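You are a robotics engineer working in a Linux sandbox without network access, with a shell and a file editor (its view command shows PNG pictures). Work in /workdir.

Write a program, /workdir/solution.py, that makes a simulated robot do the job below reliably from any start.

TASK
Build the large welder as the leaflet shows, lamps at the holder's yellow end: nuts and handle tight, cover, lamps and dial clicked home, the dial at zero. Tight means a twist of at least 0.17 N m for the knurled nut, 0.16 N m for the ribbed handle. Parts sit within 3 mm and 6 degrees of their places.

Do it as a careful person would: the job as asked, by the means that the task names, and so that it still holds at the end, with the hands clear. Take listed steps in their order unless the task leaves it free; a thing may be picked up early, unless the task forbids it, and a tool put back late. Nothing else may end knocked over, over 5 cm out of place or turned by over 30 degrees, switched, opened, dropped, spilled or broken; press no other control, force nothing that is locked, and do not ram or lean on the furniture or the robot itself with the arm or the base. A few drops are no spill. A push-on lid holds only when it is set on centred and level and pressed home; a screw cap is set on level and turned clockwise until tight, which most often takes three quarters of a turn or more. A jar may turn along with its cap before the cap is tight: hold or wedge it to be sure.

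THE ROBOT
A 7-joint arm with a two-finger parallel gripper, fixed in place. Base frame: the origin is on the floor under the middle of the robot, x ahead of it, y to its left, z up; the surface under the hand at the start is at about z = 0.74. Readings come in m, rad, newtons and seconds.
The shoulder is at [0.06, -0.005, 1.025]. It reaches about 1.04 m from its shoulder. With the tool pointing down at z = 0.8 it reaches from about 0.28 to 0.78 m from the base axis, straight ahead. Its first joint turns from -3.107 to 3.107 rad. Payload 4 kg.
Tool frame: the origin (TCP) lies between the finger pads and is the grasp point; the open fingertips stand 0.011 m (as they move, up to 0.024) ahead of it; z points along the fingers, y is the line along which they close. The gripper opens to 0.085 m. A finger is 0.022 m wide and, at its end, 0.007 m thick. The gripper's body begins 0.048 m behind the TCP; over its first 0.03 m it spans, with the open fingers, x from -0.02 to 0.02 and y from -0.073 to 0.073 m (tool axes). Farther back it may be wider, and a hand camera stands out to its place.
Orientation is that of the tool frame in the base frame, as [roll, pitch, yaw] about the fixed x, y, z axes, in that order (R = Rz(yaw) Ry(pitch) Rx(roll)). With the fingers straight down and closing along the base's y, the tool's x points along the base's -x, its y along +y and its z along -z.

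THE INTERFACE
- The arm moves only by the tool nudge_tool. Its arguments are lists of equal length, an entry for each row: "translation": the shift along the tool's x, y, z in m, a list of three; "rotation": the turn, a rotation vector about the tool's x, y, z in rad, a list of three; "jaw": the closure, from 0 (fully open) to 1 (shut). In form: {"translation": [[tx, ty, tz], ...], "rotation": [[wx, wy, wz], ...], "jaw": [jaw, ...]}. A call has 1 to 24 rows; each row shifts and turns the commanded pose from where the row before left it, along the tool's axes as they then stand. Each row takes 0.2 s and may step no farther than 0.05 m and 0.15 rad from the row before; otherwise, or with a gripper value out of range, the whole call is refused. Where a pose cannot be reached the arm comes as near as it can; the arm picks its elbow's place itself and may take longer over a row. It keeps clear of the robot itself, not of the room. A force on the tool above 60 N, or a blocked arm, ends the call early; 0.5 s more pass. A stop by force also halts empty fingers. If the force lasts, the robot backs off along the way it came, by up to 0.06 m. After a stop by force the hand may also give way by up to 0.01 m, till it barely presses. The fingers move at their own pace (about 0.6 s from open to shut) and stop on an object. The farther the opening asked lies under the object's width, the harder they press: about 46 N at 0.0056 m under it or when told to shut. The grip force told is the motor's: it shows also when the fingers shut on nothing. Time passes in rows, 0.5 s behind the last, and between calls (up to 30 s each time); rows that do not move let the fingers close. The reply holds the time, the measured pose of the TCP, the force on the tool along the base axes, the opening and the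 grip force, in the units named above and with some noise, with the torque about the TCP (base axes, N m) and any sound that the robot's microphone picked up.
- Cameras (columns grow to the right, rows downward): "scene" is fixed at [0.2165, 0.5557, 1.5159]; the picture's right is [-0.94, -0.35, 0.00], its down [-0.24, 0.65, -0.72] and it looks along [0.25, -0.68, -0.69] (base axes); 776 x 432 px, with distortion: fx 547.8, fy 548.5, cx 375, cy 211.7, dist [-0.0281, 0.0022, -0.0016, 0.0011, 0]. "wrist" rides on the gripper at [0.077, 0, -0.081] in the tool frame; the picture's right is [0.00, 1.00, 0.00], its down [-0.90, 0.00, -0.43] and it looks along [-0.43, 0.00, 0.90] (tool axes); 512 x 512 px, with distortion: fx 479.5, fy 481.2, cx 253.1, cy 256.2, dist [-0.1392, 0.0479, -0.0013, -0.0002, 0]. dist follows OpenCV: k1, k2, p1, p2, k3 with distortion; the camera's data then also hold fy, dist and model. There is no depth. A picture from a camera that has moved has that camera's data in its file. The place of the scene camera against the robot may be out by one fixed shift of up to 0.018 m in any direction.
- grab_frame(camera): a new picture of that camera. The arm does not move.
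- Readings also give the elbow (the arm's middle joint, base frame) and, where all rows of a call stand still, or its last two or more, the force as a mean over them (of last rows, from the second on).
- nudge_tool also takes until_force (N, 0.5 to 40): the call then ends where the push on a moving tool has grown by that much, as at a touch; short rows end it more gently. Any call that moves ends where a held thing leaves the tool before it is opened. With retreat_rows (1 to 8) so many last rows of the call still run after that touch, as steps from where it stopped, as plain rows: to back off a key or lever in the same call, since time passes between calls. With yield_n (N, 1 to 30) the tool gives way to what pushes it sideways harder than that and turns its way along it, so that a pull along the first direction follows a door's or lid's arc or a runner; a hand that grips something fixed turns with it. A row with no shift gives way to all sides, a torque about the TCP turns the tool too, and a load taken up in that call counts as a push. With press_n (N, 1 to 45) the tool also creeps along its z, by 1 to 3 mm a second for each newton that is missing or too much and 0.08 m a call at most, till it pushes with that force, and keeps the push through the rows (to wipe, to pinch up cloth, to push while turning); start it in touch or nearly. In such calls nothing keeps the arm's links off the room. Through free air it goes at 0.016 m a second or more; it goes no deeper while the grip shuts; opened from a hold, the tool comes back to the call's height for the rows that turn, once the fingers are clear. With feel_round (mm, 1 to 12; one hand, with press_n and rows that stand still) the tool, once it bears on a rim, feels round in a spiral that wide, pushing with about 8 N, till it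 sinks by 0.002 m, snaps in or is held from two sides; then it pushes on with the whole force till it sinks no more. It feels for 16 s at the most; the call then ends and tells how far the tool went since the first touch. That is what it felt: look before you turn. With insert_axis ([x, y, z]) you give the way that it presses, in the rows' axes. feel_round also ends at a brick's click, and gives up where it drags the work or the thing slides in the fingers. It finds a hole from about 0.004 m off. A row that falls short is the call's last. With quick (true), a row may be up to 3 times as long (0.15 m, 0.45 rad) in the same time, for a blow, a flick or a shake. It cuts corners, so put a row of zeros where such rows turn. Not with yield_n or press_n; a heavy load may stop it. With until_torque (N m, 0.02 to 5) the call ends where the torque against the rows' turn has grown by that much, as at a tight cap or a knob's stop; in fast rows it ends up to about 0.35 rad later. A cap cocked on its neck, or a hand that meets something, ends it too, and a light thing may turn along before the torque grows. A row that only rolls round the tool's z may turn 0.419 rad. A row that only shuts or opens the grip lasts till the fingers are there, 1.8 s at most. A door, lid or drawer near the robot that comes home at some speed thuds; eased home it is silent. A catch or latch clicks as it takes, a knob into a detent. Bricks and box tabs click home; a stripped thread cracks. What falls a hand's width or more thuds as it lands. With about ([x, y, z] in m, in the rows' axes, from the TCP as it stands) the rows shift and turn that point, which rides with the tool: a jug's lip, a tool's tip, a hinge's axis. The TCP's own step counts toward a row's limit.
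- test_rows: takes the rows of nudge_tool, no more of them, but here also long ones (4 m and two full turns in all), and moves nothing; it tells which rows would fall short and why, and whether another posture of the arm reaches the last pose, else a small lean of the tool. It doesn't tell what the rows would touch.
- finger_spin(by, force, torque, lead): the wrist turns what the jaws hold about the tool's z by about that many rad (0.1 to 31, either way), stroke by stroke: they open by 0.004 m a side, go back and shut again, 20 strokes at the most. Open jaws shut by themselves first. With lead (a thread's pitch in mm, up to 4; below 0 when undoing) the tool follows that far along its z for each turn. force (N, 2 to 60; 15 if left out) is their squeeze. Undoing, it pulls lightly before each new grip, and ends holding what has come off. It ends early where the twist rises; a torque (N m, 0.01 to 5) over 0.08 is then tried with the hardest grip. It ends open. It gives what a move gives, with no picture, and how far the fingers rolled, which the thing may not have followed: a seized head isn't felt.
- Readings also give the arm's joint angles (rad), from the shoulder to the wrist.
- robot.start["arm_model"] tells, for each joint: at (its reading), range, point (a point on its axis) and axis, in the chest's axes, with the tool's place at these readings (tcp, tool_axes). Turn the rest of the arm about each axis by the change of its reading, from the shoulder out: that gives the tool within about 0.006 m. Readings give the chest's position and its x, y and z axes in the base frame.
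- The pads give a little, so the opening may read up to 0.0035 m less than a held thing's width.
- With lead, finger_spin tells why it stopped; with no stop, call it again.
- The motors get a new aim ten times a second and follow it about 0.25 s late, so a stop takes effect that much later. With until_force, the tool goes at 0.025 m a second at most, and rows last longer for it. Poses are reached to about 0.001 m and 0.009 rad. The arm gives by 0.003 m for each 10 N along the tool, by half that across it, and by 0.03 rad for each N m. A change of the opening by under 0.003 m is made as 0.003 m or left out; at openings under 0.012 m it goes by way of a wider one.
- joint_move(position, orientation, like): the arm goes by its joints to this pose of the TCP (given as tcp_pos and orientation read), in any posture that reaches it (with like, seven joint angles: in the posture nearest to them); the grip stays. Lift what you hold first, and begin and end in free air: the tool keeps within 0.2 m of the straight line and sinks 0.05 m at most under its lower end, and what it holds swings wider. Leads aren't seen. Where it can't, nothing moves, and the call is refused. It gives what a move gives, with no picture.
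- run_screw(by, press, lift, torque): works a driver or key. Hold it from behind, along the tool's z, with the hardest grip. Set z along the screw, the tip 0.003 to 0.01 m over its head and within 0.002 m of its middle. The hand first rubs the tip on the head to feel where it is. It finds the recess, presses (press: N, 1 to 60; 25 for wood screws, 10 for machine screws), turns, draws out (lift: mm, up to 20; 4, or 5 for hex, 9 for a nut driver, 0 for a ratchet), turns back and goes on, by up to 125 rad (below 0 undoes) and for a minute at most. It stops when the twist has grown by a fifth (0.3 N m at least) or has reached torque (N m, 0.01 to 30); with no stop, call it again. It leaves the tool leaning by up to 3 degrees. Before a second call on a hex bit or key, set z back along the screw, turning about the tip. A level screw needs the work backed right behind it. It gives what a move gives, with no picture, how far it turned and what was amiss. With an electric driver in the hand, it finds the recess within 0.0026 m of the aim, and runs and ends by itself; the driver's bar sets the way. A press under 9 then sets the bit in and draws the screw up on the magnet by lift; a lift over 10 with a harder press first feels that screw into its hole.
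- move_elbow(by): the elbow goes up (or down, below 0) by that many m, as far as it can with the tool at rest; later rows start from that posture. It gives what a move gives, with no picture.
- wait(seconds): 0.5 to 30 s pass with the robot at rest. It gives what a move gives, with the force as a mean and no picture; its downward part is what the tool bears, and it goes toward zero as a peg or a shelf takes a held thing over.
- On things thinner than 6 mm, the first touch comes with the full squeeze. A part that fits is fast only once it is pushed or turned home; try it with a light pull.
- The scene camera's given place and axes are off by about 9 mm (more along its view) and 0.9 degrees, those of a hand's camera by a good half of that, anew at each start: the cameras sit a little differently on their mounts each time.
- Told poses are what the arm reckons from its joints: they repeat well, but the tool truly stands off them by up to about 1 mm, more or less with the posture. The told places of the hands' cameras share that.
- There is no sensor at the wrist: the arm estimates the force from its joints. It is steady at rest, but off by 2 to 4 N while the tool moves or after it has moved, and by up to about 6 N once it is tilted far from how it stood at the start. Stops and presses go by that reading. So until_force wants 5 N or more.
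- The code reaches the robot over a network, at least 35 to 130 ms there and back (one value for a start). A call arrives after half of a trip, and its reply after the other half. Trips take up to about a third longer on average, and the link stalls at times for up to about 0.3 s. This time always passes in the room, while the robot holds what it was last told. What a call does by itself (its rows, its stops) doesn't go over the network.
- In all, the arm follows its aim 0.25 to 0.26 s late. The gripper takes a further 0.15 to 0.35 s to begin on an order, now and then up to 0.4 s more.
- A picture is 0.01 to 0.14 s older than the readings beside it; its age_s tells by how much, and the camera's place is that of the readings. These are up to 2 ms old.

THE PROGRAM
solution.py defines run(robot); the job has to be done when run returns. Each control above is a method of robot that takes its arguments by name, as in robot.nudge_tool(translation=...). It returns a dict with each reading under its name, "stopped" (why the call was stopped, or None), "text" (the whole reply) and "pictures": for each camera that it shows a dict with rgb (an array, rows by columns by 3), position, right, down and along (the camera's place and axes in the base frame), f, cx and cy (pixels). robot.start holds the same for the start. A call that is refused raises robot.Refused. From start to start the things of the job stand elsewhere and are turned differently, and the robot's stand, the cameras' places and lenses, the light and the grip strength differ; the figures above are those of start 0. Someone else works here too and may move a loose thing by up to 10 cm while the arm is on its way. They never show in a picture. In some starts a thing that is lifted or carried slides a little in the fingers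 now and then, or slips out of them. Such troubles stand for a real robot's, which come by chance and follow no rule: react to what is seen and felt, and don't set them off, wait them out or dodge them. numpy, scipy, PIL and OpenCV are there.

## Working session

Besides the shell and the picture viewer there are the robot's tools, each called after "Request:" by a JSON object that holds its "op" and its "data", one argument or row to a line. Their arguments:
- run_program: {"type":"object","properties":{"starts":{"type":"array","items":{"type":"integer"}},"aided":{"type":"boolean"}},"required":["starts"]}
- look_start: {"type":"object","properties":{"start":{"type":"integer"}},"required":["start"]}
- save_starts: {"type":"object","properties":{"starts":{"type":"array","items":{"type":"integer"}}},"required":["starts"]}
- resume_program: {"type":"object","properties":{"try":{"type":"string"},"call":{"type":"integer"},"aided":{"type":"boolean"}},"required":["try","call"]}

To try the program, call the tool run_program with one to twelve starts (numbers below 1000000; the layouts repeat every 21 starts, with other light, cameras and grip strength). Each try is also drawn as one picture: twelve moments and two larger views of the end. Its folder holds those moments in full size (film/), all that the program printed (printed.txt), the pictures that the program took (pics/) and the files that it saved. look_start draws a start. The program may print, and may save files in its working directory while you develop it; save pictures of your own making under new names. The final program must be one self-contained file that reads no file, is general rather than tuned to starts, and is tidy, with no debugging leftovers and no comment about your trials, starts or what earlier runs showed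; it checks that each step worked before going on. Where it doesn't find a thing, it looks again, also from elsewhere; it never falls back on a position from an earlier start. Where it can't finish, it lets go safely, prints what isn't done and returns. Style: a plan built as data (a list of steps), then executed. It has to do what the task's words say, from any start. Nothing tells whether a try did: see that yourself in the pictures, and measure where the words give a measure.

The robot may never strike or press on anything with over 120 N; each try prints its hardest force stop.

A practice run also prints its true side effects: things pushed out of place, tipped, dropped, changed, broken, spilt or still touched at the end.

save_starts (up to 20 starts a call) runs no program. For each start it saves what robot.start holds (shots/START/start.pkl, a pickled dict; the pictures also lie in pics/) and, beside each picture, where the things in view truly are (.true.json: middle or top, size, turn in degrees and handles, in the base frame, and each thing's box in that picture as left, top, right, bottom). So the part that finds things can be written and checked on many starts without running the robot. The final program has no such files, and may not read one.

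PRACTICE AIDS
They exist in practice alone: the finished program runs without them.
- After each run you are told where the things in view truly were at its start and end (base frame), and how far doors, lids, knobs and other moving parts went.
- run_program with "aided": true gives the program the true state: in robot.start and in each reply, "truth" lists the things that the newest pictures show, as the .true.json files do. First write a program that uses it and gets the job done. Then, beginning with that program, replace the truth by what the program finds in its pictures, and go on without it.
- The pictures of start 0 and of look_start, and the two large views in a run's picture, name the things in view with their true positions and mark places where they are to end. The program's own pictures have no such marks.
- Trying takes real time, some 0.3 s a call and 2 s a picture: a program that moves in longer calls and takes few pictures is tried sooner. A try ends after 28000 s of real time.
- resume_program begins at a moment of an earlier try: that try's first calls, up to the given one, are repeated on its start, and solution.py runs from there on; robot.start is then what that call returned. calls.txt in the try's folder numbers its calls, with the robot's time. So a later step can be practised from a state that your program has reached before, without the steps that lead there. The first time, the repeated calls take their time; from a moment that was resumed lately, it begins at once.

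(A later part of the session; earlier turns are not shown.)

```bash
cd /workdir; cat src/p5_job.py
```

```text
# ---------------------------------------------------------------- the job

@dataclass
class Step:
    """A part goes to its seat, given in mm in the frame of a thing fitted before it (but centred
    on axis, if that names one), and is guided over the last stroke mm. One that is then clicked
    home, or screwed to a twist in N m with the hand sinking by lead mm a turn, first stands about
    proud mm above its seat."""
    name: str
    kind: Kind
    base: str
    seat: tuple
    stroke: float
    proud: float = 0.0
    click: bool = False
    twist: float = 0.0
    lead: float = 0.0
    axis: str = ""


PLAN = [
    Step("plate", PLATE, "holder", (0, 0, 8), 28),
    Step("probe", PROBE, "plate", (0, 0, 38), 32),
    Step("first heater", HEATER, "plate", (-27, 0, 22), 48),
    Step("second heater", HEATER, "plate", (27, 0, 22), 48),
    Step("first ceramic spacer", CERAMIC, "plate", (-STUD, 0, 70), 60),
    Step("second ceramic spacer", CERAMIC, "plate", (STUD, 0, 70), 60),
    Step("heat shield", SHIELD, "plate", (0, 0, 81), 36),
    Step("first short spacer", SPACER, "plate", (-STUD, 0, 96), 34),
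    Step("second short spacer", SPACER, "plate", (STUD, 0, 96), 34),
    Step("flange", FLANGE, "plate", (0, 0, 110), 20),
    Step("first nut", NUT, "plate", (-STUD, 0, 118), 12, proud=6, twist=0.17, lead=0.15),
    Step("second nut", NUT, "plate", (STUD, 0, 118), 12, proud=6, twist=0.17, lead=0.15),
    Step("thermostat", THERMOSTAT, "flange", (-26.9, 0, 8.5), 4),
    Step("cooler", COOLER, "flange", (17, 0, 8.5), 4),
    Step("cover", COVER, "flange", (0, 0, 8), 38, proud=1.5, click=True),
    Step("dial", DIAL, "cover", (-26.9, 0, 28), 11, proud=1.5, click=True, axis="thermostat"),
    Step("white lamp", WHITE_LAMP, "cover", (-59, -14, 18.9), 9.1, proud=1.5, click=True),
    Step("red lamp", RED_LAMP, "cover", (-59, 14, 18.9), 9.1, proud=1.5, click=True),
    Step("handle", HANDLE, "cover", (24, 0, 28), 12, proud=6, twist=0.16, lead=1.5),
]
BASES = {name for step in PLAN for name in (step.base, step.axis)}
LATE_AND_SMALL = NUT, THERMOSTAT, COOLER, DIAL, WHITE_LAMP, RED_LAMP
TWIST_MARGIN, STROKE = 1.45, 2.6


class Hand:
    """Takes things, carries them and puts them down."""

    def __init__(self, arm, bench):
        self.arm, self.bench, self.cleared = arm, bench, []
        self.grip, self.skew = None, np.eye(4)

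    def plan(self, part, source, goals, stroke=0.03, most_lean=60):
        """A way to carry the part from source to one of the goals; None if there is none or something lies on it."""
        others, lifted = self.bench.obstacles(part), Thing(part.kind, raised(source, 0.008))
        if any(other.loose and gap(lifted, other, 0.001) < -0.003 for other in others):
            return None
        return plan_carry(Thing(part.kind, source), goals, others, self.arm.aim, stroke, most_lean)

    def grasp(self, part, tool, grip):
        """Checks once more that the part is there, and grips it."""
        arm, bench = self.arm, self.bench
        arm.opening = grip.opening
        bench.go(backed(tool, 0.045))
        view, others = bench.snap(), bench.around(part)
        seen = rate(fit(part, [view], None, others), [view], others)
        log("  last %.2f e%.2f" % (seen.score / part.score, edge_score(seen, [view], others)), off(seen.pose, part.pose), "lean %.0f" % lean_of(tool))  #DEV
        there = seen.score > 0.6 * part.score or edge_score(seen, [view], others) > 0.5
        if not there or apart(seen.pose, part.pose)[0] > 0.004:
            raise Trouble(f"the {part.kind.name} has moved")
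        tool = between(part.pose, seen.pose, 0.6) @ inv(part.pose) @ tool
        arm.move(backed(tool, 0.025), 0.01)
        if not any(arm.move(tool, 0.004, rest=1, until_force=9) for _ in range(2)):
            arm.move(backed(tool, 0.045))
            raise Trouble(f"something is in the way of the {part.kind.name}")
        self.grip = grip
        arm.set_jaws(0)
        log("  gripped %.1f/%.1f %.0fN" % (arm.width * 1000, grip.width * 1000, arm.reading["gripper_force"]), off(arm.tool, tool))  #DEV
        if grip.rough and arm.width > 0.006:
            grip.width = arm.width
        if not -0.004 < arm.width - grip.width < 0.003:
            self.let_go()
            raise Trouble(f"the {part.kind.name} isn't gripped as planned")
        bench.things.remove(part)
        bench.load = Thing(part.kind, pose((inv(arm.tool) @ tool)[:3, 3] * (1, 0, 1)) @ inv(grip.tool))
        self.learn_load(bench.snap())

    def lift(self):
        above = raised(self.arm.aim, 0.03)
        if not self.arm.move(above, 0.006):
            self.expect_load()
            if not self.arm.move(above, 0.006):
                raise Trouble(f"the {self.bench.load.kind.name} doesn't come up")

    def in_hand(self, view):
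        """The held part as it should look, and the fingers that hide some of it."""
        load = self.bench.load
        return Thing(load.kind, view.tool @ self.skew @ load.pose), [Thing(jaws(round(view.width, 3), BULK), view.tool)]

    def learn_load(self, view):
        """Measures the part just gripped. One picture tells its distance poorly, so by how
        much it seems nearer or farther than it is, is kept apart as skew."""
        load, tool, self.skew = self.bench.load, view.tool, np.eye(4)
        held, fingers = self.in_hand(view)
        ways = np.zeros((3, 6))
        ways[0, :3], ways[1, :3] = 0.0003 * tool[:3, 0], 0.0001 * tool[:3, 1]
        ways[2, 3:] = 0.1 * held.pose[:3, 2] * (load.kind is DIAL)
        placed = fit(held, [view], ways, fingers)
        seen = fit(placed, [view], 0.015 * np.r_[placed.centre - view.eye, 0, 0, 0][None], fingers)
        load.pose, load.score = inv(tool) @ placed.pose, edge_score(seen, [view], fingers)
        self.skew = inv(tool) @ seen.pose @ inv(load.pose)
        log("  hand", off(load.pose, inv(tool) @ held.pose), "skew", self.skew[:3, 3] * 1000, "e %.2f" % load.score)  #DEV

    def study_load(self, view):
        """Measures how far the part has slid between the fingers; that is mostly up or down."""
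        load, tool = self.bench.load, view.tool
        held, fingers = self.in_hand(view)
        ways = np.zeros((4, 6))
        ways[0, :3], ways[1, :3], ways[2, :3], ways[3, 3:] = tool[:3, 0], tool[:3, 1], Z, tool[:3, 1]
        seen = fit(held, [view], ways[:3] * [[0.00008], [0.0001], [0.0008]], fingers)
        score = edge_score(seen, [view], fingers)
        log("  hand", off(inv(tool) @ seen.pose, inv(tool) @ held.pose).split("|")[0], "e %.2f" % score)  #DEV
        if not self.grip.rough and (score < 0.85 * load.score or norm(seen.centre - held.centre) > 0.0012):
            guesses = [Thing(load.kind, twisted(held.pose, np.array([x, 0, z, pitch]) @ ways, tool[:3, 3]))
                       for x, z, pitch in grid((0, -0.003, 0.003), (0, -0.004), (0, -0.12, 0.12))]
            options = [fit(guess, [view], ways * [[0.001], [0.0001], [0.003], [0.08]], fingers) for guess in guesses]
            best = max(options, key=lambda option: edge_score(option, [view], fingers) - 8 * norm(option.centre - held.centre))
            log("  SLID?", off(inv(tool) @ best.pose, inv(tool) @ held.pose), "e %.2f was %.2f" % (edge_score(best, [view], fingers), load.score))  #DEV
            if edge_score(best, [view], fingers) > score + 0.04:
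                seen, score = best, edge_score(best, [view], fingers)
        load.pose, load.score = inv(tool @ self.skew) @ seen.pose, score

    def aim_for(self, goal):
        """The tool's pose that brings the held part to the goal."""
        load = self.bench.load
        if load.kind.same == 0:
            goal = goal @ turn(heading((inv(goal) @ self.arm.aim @ load.pose)[:, 0]) * Z)
        return goal @ inv(load.pose)

    def lower(self, target, beyond):
        """Goes down to beyond the target or till something bears; gives the height left."""
        arm, short = self.arm, np.inf
        for _ in range(3):
            before = short
            through = arm.move(raised(target, -beyond), 0.002, rest=1, until_force=8)
            self.expect_load()
            short = arm.tool[2, 3] - target[2, 3]
            if through or short < 0.0015 or short > before - 0.001:
                break
        log("  down %.1f" % (short * 1000), off(arm.tool, target), arm.force)  #DEV
        return short

    def holds(self):
        return self.arm.width > self.grip.width - 0.005 and "left the tool" not in self.arm.stopped

    def expect_load(self):
        if not self.holds():
            raise Trouble(f"the {self.bench.load.kind.name} slipped out of the fingers")

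    def let_go(self):
        """Opens the fingers and draws them back; a held part stays where it is."""
        arm, bench = self.arm, self.bench
        if bench.load:
            bench.unload(arm.tool @ bench.load.pose, SURE_SCORE)
        arm.set_jaws(self.grip.opening)
        arm.move(backed(arm.aim, 0.045), 0.008, rest=1)
        arm.come_to_rest()
        return bench.latest

    def set_down(self, goal):
        bench = self.bench
        bench.go(raised(goal, 0.02) @ inv(bench.load.pose))
        self.study_load(bench.snap())
        target = self.aim_for(goal)
        self.arm.move(raised(target, 0.007), 0.005)
        self.lower(target, 0.0015)
        bench.ground(self.let_go())

    def stage(self, part, will_do):
        """Moves a part to a free place, in a pose that will do or in one that leads there."""
        kind, spot = part.kind, pose(self.bench.free_spot(part))
        rests = [T @ rest for rest in resting(kind, part.fallen) if rest[2, 2] > -0.5 for T in spun(spot, 12)]
        rests = [rest for rest in rests if not part.lies_at(rest)]
        for _ in range(3):
            suits = [bool(will_do(raised(rest, -0.0004))) for rest in rests]
            goals = [T for rest in itertools.compress(rests, suits) for T in spun(rest, 1 if kind.same else 2)]
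            rests = [rest for rest, good in zip(rests, suits) if not good]
            if not goals:
                break
            plan = self.plan(part, part.pose, goals)
            if plan:
                self.shift(part, *plan)
                return True
            will_do = partial(self.plan, part, goals=goals)
        return False

    def stage_roughly(self, part):
        """Moves a part to a free place as it lies, closing on it from whatever side has room."""
        body = lump(part)
        goals = spun(pose(self.bench.free_spot(part) + TABLE * Z), 12)
        plan = body.kind.hold[2] < 75 and plan_carry(body, goals, self.bench.obstacles(part), self.arm.aim)
        if plan:
            tool, grip, goal = plan
            rough = Grip(inv(part.pose) @ tool, grip.width, grip.opening, True)
            self.shift(part, tool, rough, goal @ grip.tool @ inv(rough.tool))
        return bool(plan)

    def rake(self, part):
        """Pushes a part on the bench a little way toward a free place."""
        arm, bench = self.arm, self.bench
        spot = bench.free_spot(part)
        worthwhile = headroom([part]) < 0.004 and norm((spot - part.centre)[:2]) > 0.07
        plan = worthwhile and plan_rake(part, spot, bench.obstacles(part))
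        if plan:
            start, shift = plan
            log("  RAKE", desc(part), shift * 1000, "lean %.0f" % lean_of(start))  #DEV
            arm.opening = 0
            bench.go(raised(start, 0.06))
            if arm.move(start, 0.005, rest=1, until_force=8):
                arm.move(pose(shift) @ start, 0.005, rest=2, until_force=15)
                part.pose = pose((arm.aim - start)[:3, 3] * (0.9, 0.9, 0)) @ part.pose
            arm.move(pose(0.06 * Z - 0.1 * shift) @ arm.aim, 0.01, rest=2)
            arm.come_to_rest()
        return bool(plan)

    def shift(self, part, tool, grip, goal):
        log("  STAGE", desc(Thing(part.kind, goal)), "ROUGH" * grip.rough)  #DEV
        self.grasp(part, tool, grip)
        self.lift()
        self.set_down(goal)

    def free_up(self, part, will_do):
        """Does something about a part that can't be fitted from where it is."""
        bench = self.bench
        if self.stage(part, will_do):
            return
        for other in sorted(beside(part, bench.things, 0.04), key=lambda other: gap(part, other, 0.05)):
            movable = other.loose and other not in self.cleared
            if movable and bench.locate(other, heading(other.centre - SHOULDER)) and self.stage(other, np.any):
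                self.cleared.append(bench.latest)
                return
        if not self.stage_roughly(part) and not self.rake(part):
            raise Trouble(f"the {part.kind.name} can't be gripped where it is")

    def put_aside(self):
        """Sets the held part down at a free place, turning it as little as may be."""
        load = self.bench.load
        held = Thing(load.kind, self.arm.aim @ load.pose)
        spot = pose(self.bench.free_spot(held))
        rests = [T @ S for rest in resting(load.kind, True) for S in spun(rest, 1 if load.kind.same else 24)
                 for T in spun(spot, 12)]
        for rest in sorted(rests, key=lambda rest: apart(rest, held.pose)[1] + 2 * Thing(load.kind, rest).fallen):
            tool = rest @ inv(load.pose)
            if joints_for(tool) is not None and headroom(hand_at(tool, self.grip.width)) > 0:
                return self.set_down(rest)
        raise Trouble(f"the {load.kind.name} can't be set down")

    def recover(self, seat):
        """Gets back to an empty hand, clear of the work, and looks for a part that has slipped out of it."""
        arm, bench = self.arm, self.bench
        lost = bench.load and not self.holds() and Thing(bench.load.kind, arm.tool @ bench.load.pose)
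        if lost:
            below = pose(lost.centre * (1, 1, 0)) @ resting(lost.kind)[0]
            bench.unload(seat if norm((lost.pose - seat)[:2, 3]) < 0.006 else below, 0)
            arm.opening = self.grip.opening
        arm.move(within_reach(raised(arm.aim, np.clip(TABLE + 0.32 - arm.aim[2, 3], 0, 0.06))), 0.008, rest=2)
        arm.come_to_rest()
        if lost:
            arm.call("wait", seconds=2)
            bench.locate(bench.latest, heading(lost.centre - SHOULDER))
        elif bench.load:
            self.put_aside()


class Job:
    """Carries out the steps of the plan."""

    def __init__(self, robot):
        self.arm = Arm(robot)
        self.bench = Bench(self.arm)
        self.hand = Hand(self.arm, self.bench)
        self.fitted = {}

    def prepare(self):
        self.arm.unwind()
        self.bench.survey()
        self.fitted["holder"] = self.bench.holder
        self.persist(self.make_room, self.bench.holder.pose)

    def make_room(self):
        """Moves a part away from the holder's side, where the growing work would bar the hand
        from it; True when there is none left to move."""
        bench, self.arm.opening = self.bench, 0.07
        for part in bench.others():
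            if part.kind in LATE_AND_SMALL and gap(part, bench.holder, 0.05) < 0.033:
                if bench.locate(part, heading(part.centre - SHOULDER)) and self.hand.stage(part, np.any):
                    return False
        return True

    def seat(self, step):
        seat = self.fitted[step.base].pose @ pose(np.array(step.seat) * MM)
        if step.axis:
            seat[:2, 3] = self.fitted[step.axis].pose[:2, 3]
        return seat

    def askew(self, step, at):
        """By what angle a part at this pose is turned from the right way round."""
        return wrap(heading((inv(self.seat(step)) @ at)[:, 0]) * step.kind.same) / max(1, step.kind.same)

    def sits(self, step, part, height):
        """Whether the part is on its seat, the right way round and no more than height above it."""
        error = inv(self.seat(step)) @ part.pose
        return (norm(error[:2, 3]) < 0.0028 and abs(error[2, 3]) < height and error[2, 2] > 0.99
                and abs(self.askew(step, part.pose)) < (0.05 if part.kind is DIAL else 0.09))

    def plan(self, step, part, source):
        """A way to fit the part straight from source, or None. One that has fallen is stood up first."""
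        if Thing(part.kind, source).fallen:
            return None
        goals = spun(raised(self.seat(step), step.proud * MM * bool(step.twist)), step.kind.same or 24)
        return self.hand.plan(part, source, goals, step.stroke * MM + 0.01, 0 if step.twist else 60)

    def insert(self, step, goal):
        """Lines the held part up over its seat and lowers it in; gives the height that is left."""
        arm, bench, hand = self.arm, self.bench, self.hand
        base, stroke = self.fitted[step.base], step.stroke * MM
        seat = inv(base.pose) @ raised(goal, (self.seat(step) - goal)[2, 3])
        enough = (step.proud + min(3, (step.stroke - step.proud) / 2)) * MM
        for _ in range(3):
            bench.go(raised(base.pose @ seat, stroke + 0.015) @ inv(bench.load.pose))
            for height in (0.007, 0.003):
                view, others = bench.snap(), bench.around(base)
                hand.study_load(view)
                fits = [fit(base, [view], share * slide(base), others, blurs)
                        for share, blurs in ((0.01, (1.5, 1, 0.8)), (0.05, (5, 4, 3, 2, 1.5, 1, 0.8)))]
                seen = fits[int(edge_score(fits[1], [view], others) > edge_score(fits[0], [view], others) + 0.03)]
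                log("  base", off(seen.pose @ seat, base.pose @ seat), "wide" * (seen is fits[1]), "arm", off(view.tool, arm.aim))  #DEV
                target = hand.aim_for(seen.pose @ seat)
                arm.move(raised(target, stroke + height), 0.004, rest=2)
                arm.come_to_rest()
            short = hand.lower(target, 0.002)
            if short > min(enough, stroke - 0.0035):
                bench.snap()  #DEV
                arm.push(10, feel_round=2)
                short = arm.tool[2, 3] - target[2, 3]
                log("  FELT", off(arm.tool, target), arm.force, arm.stopped[:50])  #DEV
            bench.snap()  #DEV
            hand.expect_load()
            if short < enough or arm.clicked:
                return short
            arm.move(raised(arm.aim, stroke + 0.01 - short), 0.004, rest=2)
            arm.come_to_rest()
        raise Trouble(f"the {step.name} doesn't go in")

    def screw(self, step):
        """Spins the held part down its thread; True once it bears the twist from a fresh grip, too.
        The strokes keep to the middle of the wrist's range, since the tool strays near its end."""
        arm, spin = self.arm, self.arm.joints[6]
        start = arm.tool  #DEV
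        wound, stroke = arm.tool @ turn((spin - STROKE / 2) * Z), np.clip(spin + STROKE / 2, 0.5, STROKE)
        wound[:2, 3] = self.seat(step)[:2, 3]
        for _ in range(21):
            arm.call("finger_spin", by=float(stroke), lead=step.lead, torque=TWIST_MARGIN * step.twist, force=20)
            tight, rolled = "torque asked" in arm.stopped, arm.reading["fingers rolled"]
            log("  spin", arm.reading["fingers rolled"], arm.reading["strokes"], arm.stopped[-25:], (arm.tool - start)[:3, 3] * 1000, np.round(arm.joints[[2, 6]], 2).tolist(), "%.1f" % (arm.width * 1000))  #DEV
            if tight and rolled < 0.5 or arm.stopped and not tight:
                return tight
            wound, stroke, arm.opening = raised(wound, -step.lead * MM * rolled / (2 * PI)), STROKE, arm.width
            arm.move(wound, 0.02, rest=2)
        return False

    def set_pointer(self, step, part):
        """Grips the dial where it sits and turns it to zero."""
        arm, plan = self.arm, self.plan(step, part, part.pose)
        if plan is None:
            return part
        self.hand.grasp(part, *plan[:2])
        held = arm.aim @ self.bench.load.pose
        log("  TURN", self.askew(step, held))  #DEV
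        arm.move(twisted(arm.aim, np.r_[0, 0, 0, -self.askew(step, held) * Z], held[:3, 3]), 0.003, rest=2, until_torque=0.4)
        log("  turned", arm.stopped, arm.reading["wrist_torque"], self.askew(step, arm.tool @ self.bench.load.pose))  #DEV
        return self.hand.let_go()

    def click(self, step, part):
        """Presses the part with the closed fingertips, harder and harder; True once it has clicked."""
        arm, bench = self.arm, self.bench
        seat = self.seat(step)
        top = place(seat, (0, 0, 0.028 if part.kind is COVER else part.shape.corners[-1, 2]))
        tool = pose(top) @ turn(heading(seat[:3, 1]) * Z) @ FLIP @ pose(-tip_ahead(0) * Z)
        arm.opening = 0
        bench.go(raised(tool, 0.014))
        arm.move(raised(tool, -0.001), 0.002, until_force=7)
        log("  touch %.1f" % ((arm.tool - tool)[2, 3] * 1000))  #DEV
        for force in (15, 25, 35, 45):
            done = arm.clicked
            arm.push(force, rows=5)
            log("  press %d %.1f" % (force, (arm.tool - tool)[2, 3] * 1000), arm.force, arm.stopped)  #DEV
            if done:
                break
        if not arm.clicked:
            arm.move(raised(arm.aim, -0.003), 0.001)
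        arm.move(raised(tool, 0.03), 0.008, rest=2)
        arm.come_to_rest()
        return arm.clicked

    def inspect(self, step, part):
        """Measures the work anew, from the bottom up, and the part on it; True if that is in its place."""
        bench, done = self.bench, [step for step in PLAN if step.name in self.fitted]
        self.arm.opening, part.pose = 0.07, self.seat(step)
        middle = bench.holder.centre * (1, 1, 0) + part.centre * Z
        views = bench.look(middle, heading(bench.holder.pose[:3, 1]), 0.19 + 0.5 * part.shape.corners[-1, 2])
        seats = [inv(self.fitted[earlier.base].pose) @ self.fitted[earlier.name].pose for earlier in done]
        for earlier, seat in zip(done, seats):
            thing = self.fitted[earlier.name]
            thing.pose = self.fitted[earlier.base].pose @ seat
            if earlier.name in BASES:
                seen = fit(thing, views, 0.05 * slide(thing), bench.around(thing), blurs=(4, 3, 2, 1.5, 1, 0.8, 0.8))
                log("  rebase", earlier.name, off(seen.pose, thing.pose))  #DEV
                thing.pose = seen.pose
        part.pose, others = self.seat(step), bench.around(part)
        seen = settle(part, views, others, rise=0.004)
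        log("  check", np.array([100 * seen.score, 100 * edge_score(seen, views, others)]), rel(seen.pose, self.seat(step)))  #DEV
        in_place = edge_score(seen, views, others) > 0.45 and self.sits(step, seen, 0.0027)
        part.pose = fit(part, views, None, others).pose if in_place else seen.pose
        return in_place

    def attempt(self, step):
        """One go at a step; False where it only got the part into a better place."""
        arm, bench, hand = self.arm, self.bench, self.hand
        if abs(arm.joints[2]) > 0.6:
            bench.go(within_reach(raised(arm.aim, max(0, 1.08 - arm.aim[2, 3]))))
            arm.swing(arm.aim)
        arm.opening = 0.07
        part = bench.choose(step.kind)
        plan = self.plan(step, part, part.pose)
        if not bench.locate(part, heading(plan[0][:3, 0] if plan else part.centre - SHOULDER)):
            raise Trouble(f"the {part.kind.name} isn't to be found")
        seated, slid, firm = arm.clicked or self.sits(step, part, step.proud * MM + 0.002), False, True
        if step.twist or not seated:
            plan = self.plan(step, part, part.pose)
            if plan is None:
                hand.free_up(part, partial(self.plan, step, part))
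                return False
            hand.grasp(part, *plan[:2])
            if not seated:
                hand.lift()
                slid = self.insert(step, plan[2]) < 0.7 * step.proud * MM and part.kind is NUT
            firm = not step.twist or not slid and self.screw(step)
            part = hand.let_go()
        elif part.kind is DIAL:
            part = self.set_pointer(step, part)
        if step.click or firm and arm.sound == "pop" and step.base == "cover":
            firm = self.click(step, part)
        if not self.inspect(step, part):
            raise Trouble(f"the {step.name} isn't in its place")
        if not firm:
            if part.kind is NUT and (slid or seated):
                part.turn_over()  # A nut that goes down without taking the thread is upside down.
            raise Trouble(f"the {step.name} isn't fast")
        part.loose, self.fitted[step.name] = False, part
        return True

    def carry_out(self, step):
        self.arm.sound, self.hand.cleared = None, []
        self.persist(partial(self.attempt, step), self.seat(step))

    def persist(self, attempt, seat):
        """Repeats an attempt till it tells that it is done, getting over troubles on the way."""
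        troubles = []
        for _ in range(18):
            try:
                if troubles:
                    self.hand.recover(seat)
                if attempt():
                    return
            except Trouble as trouble:
                log("  TROUBLE", trouble)  #DEV
                troubles.append(str(trouble))
                if troubles.count(troubles[-1]) > 3:
                    break
                print(f"Trying again: {trouble}.")
        raise Trouble(troubles[-1] if troubles else "no way to grip the part was found")

    def withdraw(self):
        """Sets down what is still in the hand and takes the hand up, clear of the work."""
        if self.bench.load and self.hand.holds():
            self.hand.put_aside()
        self.bench.load = None
        self.bench.go(tool_for([heading(self.arm.aim[:3, 3] - SHOULDER), 0.1, 0, 1.5, 0, PI - 1.6, 0]))


def run(robot):
    job, left = Job(robot), list(PLAN)
    left = _todo or left  #DEV
    try:
        job.prepare()
        while left:
            mark(job, left)  #DEV
            job.carry_out(left[0])
            left.pop(0)
        mark(job, left)  #DEV
    except (Trouble, robot.Refused) as trouble:
        print(f"Stopped: {trouble}. Not done: {', '.join(step.name for step in left)}.")
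    try:
        job.withdraw()
    except (Trouble, robot.Refused) as trouble:
        print(f"The hand stays where it is: {trouble}.")
```

```bash
cd /workdir; cat src/p4_bench.py
```

```text
# ---------------------------------------------------------------- knowing the bench

WORK_LOW, WORK_HIGH = np.array([-0.3, -0.54, 0]), np.array([0.37, 0.54, 0])  # about the holder
SURE_SCORE, GOOD_SCORE = 0.42, 0.5

# Other people's work stands beyond both ends of the work area; the hand keeps above it. In the holder's frame.
NEXT_DOOR = (Kind("next door", Shape(box(-850, -482, -100, 240, 0, 42, BENCH))),
             Kind("next door", Shape(box(630, 900, -100, 300, 0, 120, BENCH))))


def blue_spot(picture):
    """Where the largest blue patch of a picture lies on the bench, or None."""
    red, green, blue = picture["rgb"].astype(float).transpose(2, 0, 1)
    mask = (blue > 1.8 * red) & (blue > 1.5 * green) & (blue > 30)
    _, _, stats, middles = cv2.connectedComponentsWithStats(np.uint8(mask))
    camera = camera_pose(picture)
    for index in np.argsort(-stats[1:, 4]) + 1:
        ray = camera[:3, :3] @ inv(lens_of(picture)[0]) @ np.r_[middles[index], 1]
        depth = (TABLE + 0.02 - camera[2, 3]) / ray[2]
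        point = camera[:3, 3] + depth * ray
        if stats[index, 4] * (depth / picture["f"]) ** 2 > 0.002 and 0.3 < norm(point[:2]) < 0.85 and point[0] > 0.3:
            return point
    return None


class Bench:
    """The things on the bench as they are known, and the looking that keeps them known."""

    def __init__(self, arm):
        self.arm, self.things, self.bounds, self.load, self.latest = arm, [], [], None, None
        self.mount, self.offset, self.tone = np.eye(4), np.zeros(3), None

    def others(self, *left_out):
        return [thing for thing in self.things if thing not in left_out]

    def obstacles(self, *left_out):
        return self.others(*left_out) + self.bounds

    def around(self, thing):
        """The things that may hide part of this one, the one in the hand included."""
        held = [Thing(self.load.kind, self.arm.tool @ self.load.pose)] if self.load else []
        return beside(thing, self.things) + held

    def unload(self, at, score):
        """Notes that the thing in the hand has left it."""
        self.latest, self.load = Thing(self.load.kind, at, score), None
        self.things.append(self.latest)

    def way_to(self, goal):
        arm = self.arm
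        return route(arm.aim, arm.joints, goal, max(arm.width, arm.opening), self.obstacles(), self.load)

    def go(self, goal, rest=2):
        """Takes the hand to the goal by a clear way, and the arm out of a cramped posture."""
        arm = self.arm
        for _ in range(3):
            if arm.cramped:
                arm.unwind()
            rows = self.way_to(goal)
            if rows is None:
                raise Trouble("there is no clear way for the hand")
            arrived = arm.follow(rows + [goal] * rest)
            if arm.stopped or not arm.cramped:
                break
        if not arrived:
            slipped = self.load and "left the tool" in arm.stopped
            raise Trouble(f"the {self.load.kind.name} slipped out of the fingers" if slipped else "the hand was stopped")
        if rest > 1:
            arm.come_to_rest()

    def photograph(self):
        picture = self.arm.robot.grab_frame(camera="wrist")["pictures"]["wrist"]
        return picture, self.arm.tool, min(OPEN, self.arm.width)

    def develop(self, picture, _, width):
        tool = pose(-self.offset) @ camera_pose(picture) @ inv(CAMERA)
        view = View(picture, tool, width, self.tone, self.mount)
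        record(self, picture, view)  #DEV
        return view

    def snap(self):
        return self.develop(*self.photograph())

    def viewpoint(self, target, yaw, tilt, distance, unlike=()):
        """A free pose near the wished one that shows the target, from another side than unlike."""
        blockers = [thing for thing in self.things if 0.012 < thing.distance([target])[0] < 0.2]
        options = grid((0, 0.5, -0.5, 1.1, -1.1, 1.8, -1.8), np.arange(-0.8, 0.95, 0.1), (1, 1.2, 1.45, 1.8))
        sights = np.array([turn((yaw + aside) * Z)[:3, :3] @ turn(lean * Y)[:3, 2] for aside, lean, _ in options])
        costs = abs(options - (0, tilt, 1)) @ (0.9, 1, 1)
        for view in unlike:
            costs += 8 * np.maximum(0, 0.5 - norm(sights + view.pose[:3, 2], axis=1))
        for aside, lean, scale in options[np.argsort(costs)]:
            tool = gazing(target, yaw + aside, lean, distance * scale)
            if joints_for(tool) is None:
                continue
            camera, hand = tool @ CAMERA, hand_at(tool, self.arm.opening)
            hidden = any(thing.cast(camera[:3, 3], camera[None, :3, 2])[0][0] < distance * scale - 0.02 for thing in blockers)
            free = not hidden and clearance(hand, self.things, min(0.025, headroom(hand))) >= 0.025
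            if free and (self.arm.cramped or self.way_to(tool) is not None):
                return tool
        raise Trouble("there is no place to look from")

    def look(self, target, yaw, distance, tilts=(-0.05, 0.55)):
        views = []
        for tilt in tilts:
            self.go(self.viewpoint(target, yaw, tilt, distance, views))
            views.append(self.snap())
        return views

    def sweep(self, middle):
        """Photographs the whole work area from above, row by row."""
        shots = []
        for row, x in enumerate((0.24, 0.03, -0.18)):
            for y in np.linspace(-0.47, 0.47, 6)[::(-1) ** row]:
                target = np.array([middle[0] + x, middle[1] + y, TABLE])
                out = target - SHOULDER
                tilt = np.clip(1.6 * (0.6 - norm(out[:2])), -0.5, 0.3)
                self.go(within_reach(gazing(target, heading(out), tilt, 0.4 / np.cos(tilt))), rest=1)
                shots.append(self.photograph())
        return shots

    def find_holder(self):
        """Roughly where the holder is: from the scene camera, or else from the hand."""
        robot = self.arm.robot
        middle = blue_spot(robot.grab_frame(camera="scene")["pictures"]["scene"])
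        for side in (0, -0.6, 0.6):
            if middle is None:
                self.go(gazing(0.55 * outward(side) + TABLE * Z, side, 0.1, 0.45))
                middle = blue_spot(self.photograph()[0])
        if middle is None:
            raise Trouble("the holder isn't to be seen")
        return middle

    def survey(self):
        """Calibrates the hand camera on the holder and finds all the things."""
        middle = self.find_holder()
        shots = self.sweep(middle)
        for yaw, tilt in ((1.6, 0.5), (0.0, 0.6), (0.0, 0.0), (-1.6, 0.5)):
            self.go(within_reach(gazing(middle, yaw, tilt, 0.28)), rest=3)
            shots.append(self.photograph())
        self.tone = bench_tone(shots[-2][0]["rgb"])
        self.offset = np.median([(camera_pose(picture) @ inv(CAMERA) - tool)[:3, 3] for picture, tool, _ in shots], axis=0)
        views = [self.develop(*shot) for shot in shots]
        guesses = scan(HOLDER, *resting(HOLDER), views[-4:], middle - 0.08, middle + 0.08, 1)
        if not guesses:
            raise Trouble("the holder isn't where it seemed to be")
        holder = max(variants(guesses[0]), key=lambda option: colour_score(option, views[-4:]))
        self.mount, self.holder = calibrate(holder, best_views(holder, views, 9))
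        lift = (TABLE - self.holder.pose[2, 3]) * Z
        self.arm.lift, self.offset = lift, self.offset - lift
        self.arm.aim, self.holder.pose = pose(lift) @ self.arm.aim, pose(lift) @ self.holder.pose
        views = [self.develop(*shot) for shot in shots]
        log("holder", desc(rate(self.holder, views[-4:])), "mount", off(self.mount, np.eye(4)), self.offset * 1000, "lift", lift[2] * 1000)  #DEV
        self.things, self.bounds = [self.holder], [Thing(kind, self.holder.pose, loose=False) for kind in NEXT_DOOR]
        self.take_stock(views)

    def sightings(self, thing, views):
        """The views in which nothing hides the top of the thing."""
        top = thing.centre + 0.9 * (place(thing.pose, thing.shape.corners)[:, 2].max() - thing.centre[2]) * Z
        return [view for view in views if view.shows(top[None])[0]
                and all(other.cast(view.eye, (top - view.eye)[None])[0][0] > 1 for other in self.others(thing))]

    def take_stock(self, views):
        """Finds the things that aren't known, or are no longer in their places, in pictures of the whole work area."""
        for thing in self.things:
            clear = self.sightings(thing, views)
            if thing.loose and clear and settle(thing, clear, beside(thing, self.things)).score < LEAST_SCORE:
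                thing.score = 0
        self.things = [thing for thing in self.things if thing.score or not thing.loose]
        for view, thing in itertools.product(views, self.things):
            view.explain(thing)
        area = self.holder.centre + WORK_LOW, self.holder.centre + WORK_HIGH
        rounds = [(group, False, GOOD_SCORE) for group in GROUPS] + [(sum(GROUPS, ()), True, LEAST_SCORE)]
        for group, fallen, least in rounds:
            wanted = [kind for kind in group for _ in range(kind.count - sum(thing.kind is kind for thing in self.things))]
            found = search(wanted, views, *area, self.things, fallen, least)
            stands = [Thing(STAND, thing.pose @ inv(turn(np.radians(LEAFLET.rests[0]) * Y)))
                      for thing in found if thing.kind is LEAFLET]
            for view, stand in itertools.product(views, stands):
                view.explain(stand)
            self.things += found + stands
        for thing in self.things:
            thing.loose &= bool(thing.kind.hold)
            self.ground(thing)
        log("stock", "; ".join(desc(thing) for thing in self.things))  #DEV

    def ground(self, thing):
        """Sets a loose thing down on what lies under its middle, unless that is the work."""
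        if thing.loose:
            origin = thing.centre + (headroom([thing]) + TABLE + 0.008 - thing.centre[2]) * Z
            drops = [other.cast(origin, -Z[None])[0][0] for other in beside(thing, self.things, 0.0)]
            floor = origin[2] - min([drop for drop in drops if drop > 0] + [origin[2] - TABLE])
            rise = floor - TABLE - headroom([thing])
            if abs(rise) < 0.006 and floor < TABLE + 0.04:
                thing.pose = raised(thing.pose, rise)

    def refresh(self, views, part, reach):
        """Brings a part and the loose things within reach of it up to date. One that isn't found gets score 0."""
        middle, options = part.centre, {}
        near = [thing for thing in self.things if thing.distance([middle])[0] < reach + 0.15]
        for thing in near:
            if thing is part or thing.loose and thing.distance([middle])[0] < reach and self.sightings(thing, views) == views:
                seen = settle(thing, views, beside(thing, self.things))
                log("  seen", desc(seen), off(seen.pose, thing.pose), np.array([100 * rate(fit(v, views), views).score for v in variants(seen)]) if 1 < len(variants(seen)) < 5 else "")  #DEV
                if thing is part or seen.score < GOOD_SCORE:
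                    options[thing] = seen
                else:
                    self.adopt(thing, seen)
        for view, thing in itertools.product(views, near):
            if thing not in options:
                view.explain(thing)
        doubtful = not part.score or any(seen.score < GOOD_SCORE for seen in options.values())
        reach = reach + 0.1 if doubtful else 0.015
        found = search([thing.kind for thing in options], views, middle - reach, middle + reach,
                       self.others(*options), True, SURE_SCORE, options.values())
        for thing in options:
            same = [seen for seen in found if seen.kind is thing.kind]
            seen = min(same, key=lambda seen: norm(seen.centre - thing.centre), default=Thing(thing.kind, thing.pose))
            found = [other for other in found if other is not seen]
            apart(seen.pose, options[thing].pose)[0] > 0.002 and log("  SOUGHT", desc(seen))  #DEV
            self.adopt(thing, seen)

    def adopt(self, thing, seen):
        """Takes over a measured pose; where a thing's ends look alike, they are taken to be as they were."""
        if thing.kind.ends == 2 and thing.pose[:3, 2] @ seen.pose[:3, 2] < -0.5:
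            seen.turn_over()
        thing.pose, thing.score = seen.pose, seen.score
        self.ground(thing)

    def locate(self, part, yaw):
        """Measures a part from close by, looking farther round where it isn't in its place."""
        close = 0.15 + 1.2 * part.shape.radius
        for _ in range(5):
            before, distance = part.centre, close if part.score else 0.36
            try:
                views = self.look(before, yaw, distance)
            except Trouble:
                part.score = 0
                raise
            self.refresh(views, part, 0.06 if part.score else 0.14)
            if part.score and distance == close and norm(part.centre - before) < 0.04:
                return True
            if not part.score and distance != close:
                break
        return False

    def choose(self, kind):
        """The loose part of this kind to take next. While any is missing, the whole bench is searched first."""
        def parts():
            return [thing for thing in self.things if thing.kind is kind and thing.loose]

        if not parts() or any(thing.loose and not thing.score for thing in self.things):
            self.take_stock([self.develop(*shot) for shot in self.sweep(self.holder.centre)])
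        if not parts():
            raise Trouble(f"no {kind.name} is to be seen")
        return max(parts(), key=lambda part: (part is self.latest, part.score > SURE_SCORE,
                                              clearance([part], self.others(part), 0.05)))

    def free_spot(self, part):
        """A place on the bench, well within reach, with room round it."""
        spots = self.holder.centre * (1, 1, 0) + grid(np.arange(-0.22, 0.1, 0.02), np.arange(-0.36, 0.29, 0.02), [0])
        room = np.min([thing.distance(spots + (TABLE + 0.01) * Z) for thing in self.others(part)], axis=0)
        merit = (np.minimum(room, 0.07 + part.shape.radius) - 0.3 * abs(norm(spots, axis=1) - 0.52)
                 - 0.03 * norm(spots - part.centre, axis=1))
        return spots[np.argmax(merit)]
```

View /workdir/runs/027_start1050/film.png

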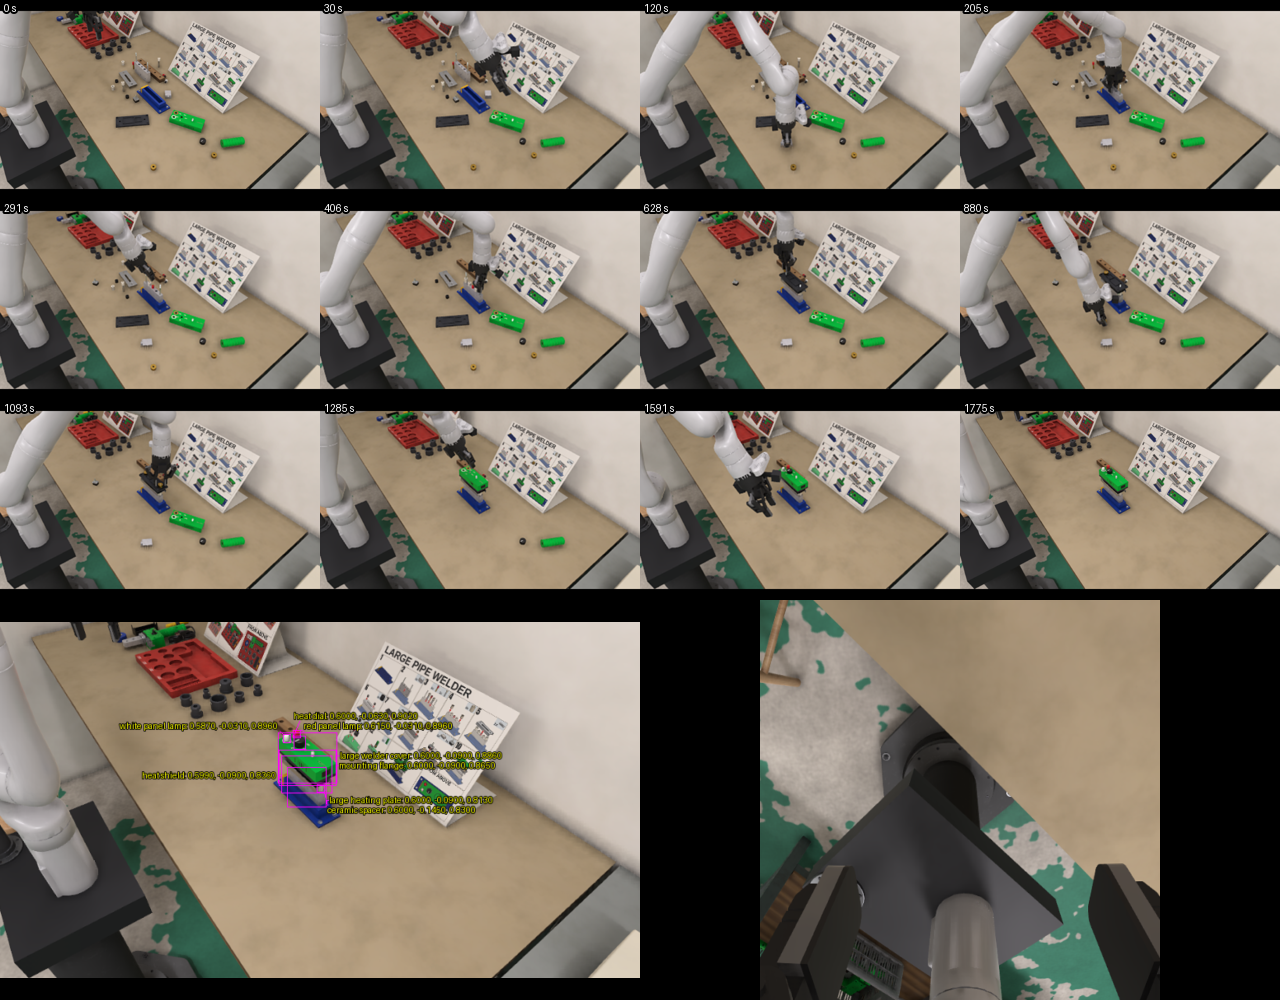

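```bash
cd /workdir; grep -n "wait" runs/027_start1050/calls.txt | cut -c1-200; n=$(grep -n "wait" runs/027_start1050/calls.txt | tail -1 | cut -d: -f1); sed -n "$((n-26)),$((n+8))p" runs/027_start1050/calls.txt | cut -c1-220; ls runs/027_start1050/pics | tail -150 | head -40
```

```text
306:306 549.9 s wait
708:708 1586.8 s wait
682 1544.6 s nudge_tool
683 1544.7 s grab_frame
684 1545.8 s nudge_tool
685 1548.0 s nudge_tool
686 1549.9 s nudge_tool
687 1550.0 s grab_frame
688 1551.8 s nudge_tool
689 1555.9 s nudge_tool
690 1556.0 s grab_frame
691 1557.2 s nudge_tool
692 1559.0 s nudge_tool
693 1560.9 s nudge_tool
694 1562.9 s nudge_tool
695 1564.6 s nudge_tool
696 1564.7 s grab_frame
697 1567.0 s nudge_tool
698 1567.1 s grab_frame
699 1570.5 s nudge_tool
700 1570.6 s grab_frame
701 1571.7 s nudge_tool
702 1574.0 s nudge_tool
703 1575.8 s nudge_tool
704 1576.0 s grab_frame
705 1577.8 s nudge_tool
706 1581.4 s nudge_tool
707 1584.1 s nudge_tool
708 1586.8 s wait
709 1590.8 s nudge_tool
710 1590.9 s grab_frame
711 1593.2 s nudge_tool
712 1593.3 s grab_frame
713 1596.7 s nudge_tool
714 1596.8 s grab_frame
715 1598.4 s nudge_tool
716 1598.5 s grab_frame
759_wrist.json
759_wrist.png
766_wrist.json
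766_wrist.png
768_wrist.json
768_wrist.png
770_wrist.json
770_wrist.png
772_wrist.json
772_wrist.png
774_wrist.json
774_wrist.png
776_wrist.json
776_wrist.png
778_wrist.json
778_wrist.png
780_wrist.json
780_wrist.png
782_wrist.json
782_wrist.png
784_wrist.json
784_wrist.png
786_wrist.json
786_wrist.png
788_wrist.json
788_wrist.png
790_wrist.json
790_wrist.png
792_wrist.json
792_wrist.png
794_wrist.json
794_wrist.png
796_wrist.json
796_wrist.png
798_wrist.json
798_wrist.png
800_wrist.json
800_wrist.png
802_wrist.json
802_wrist.png
```

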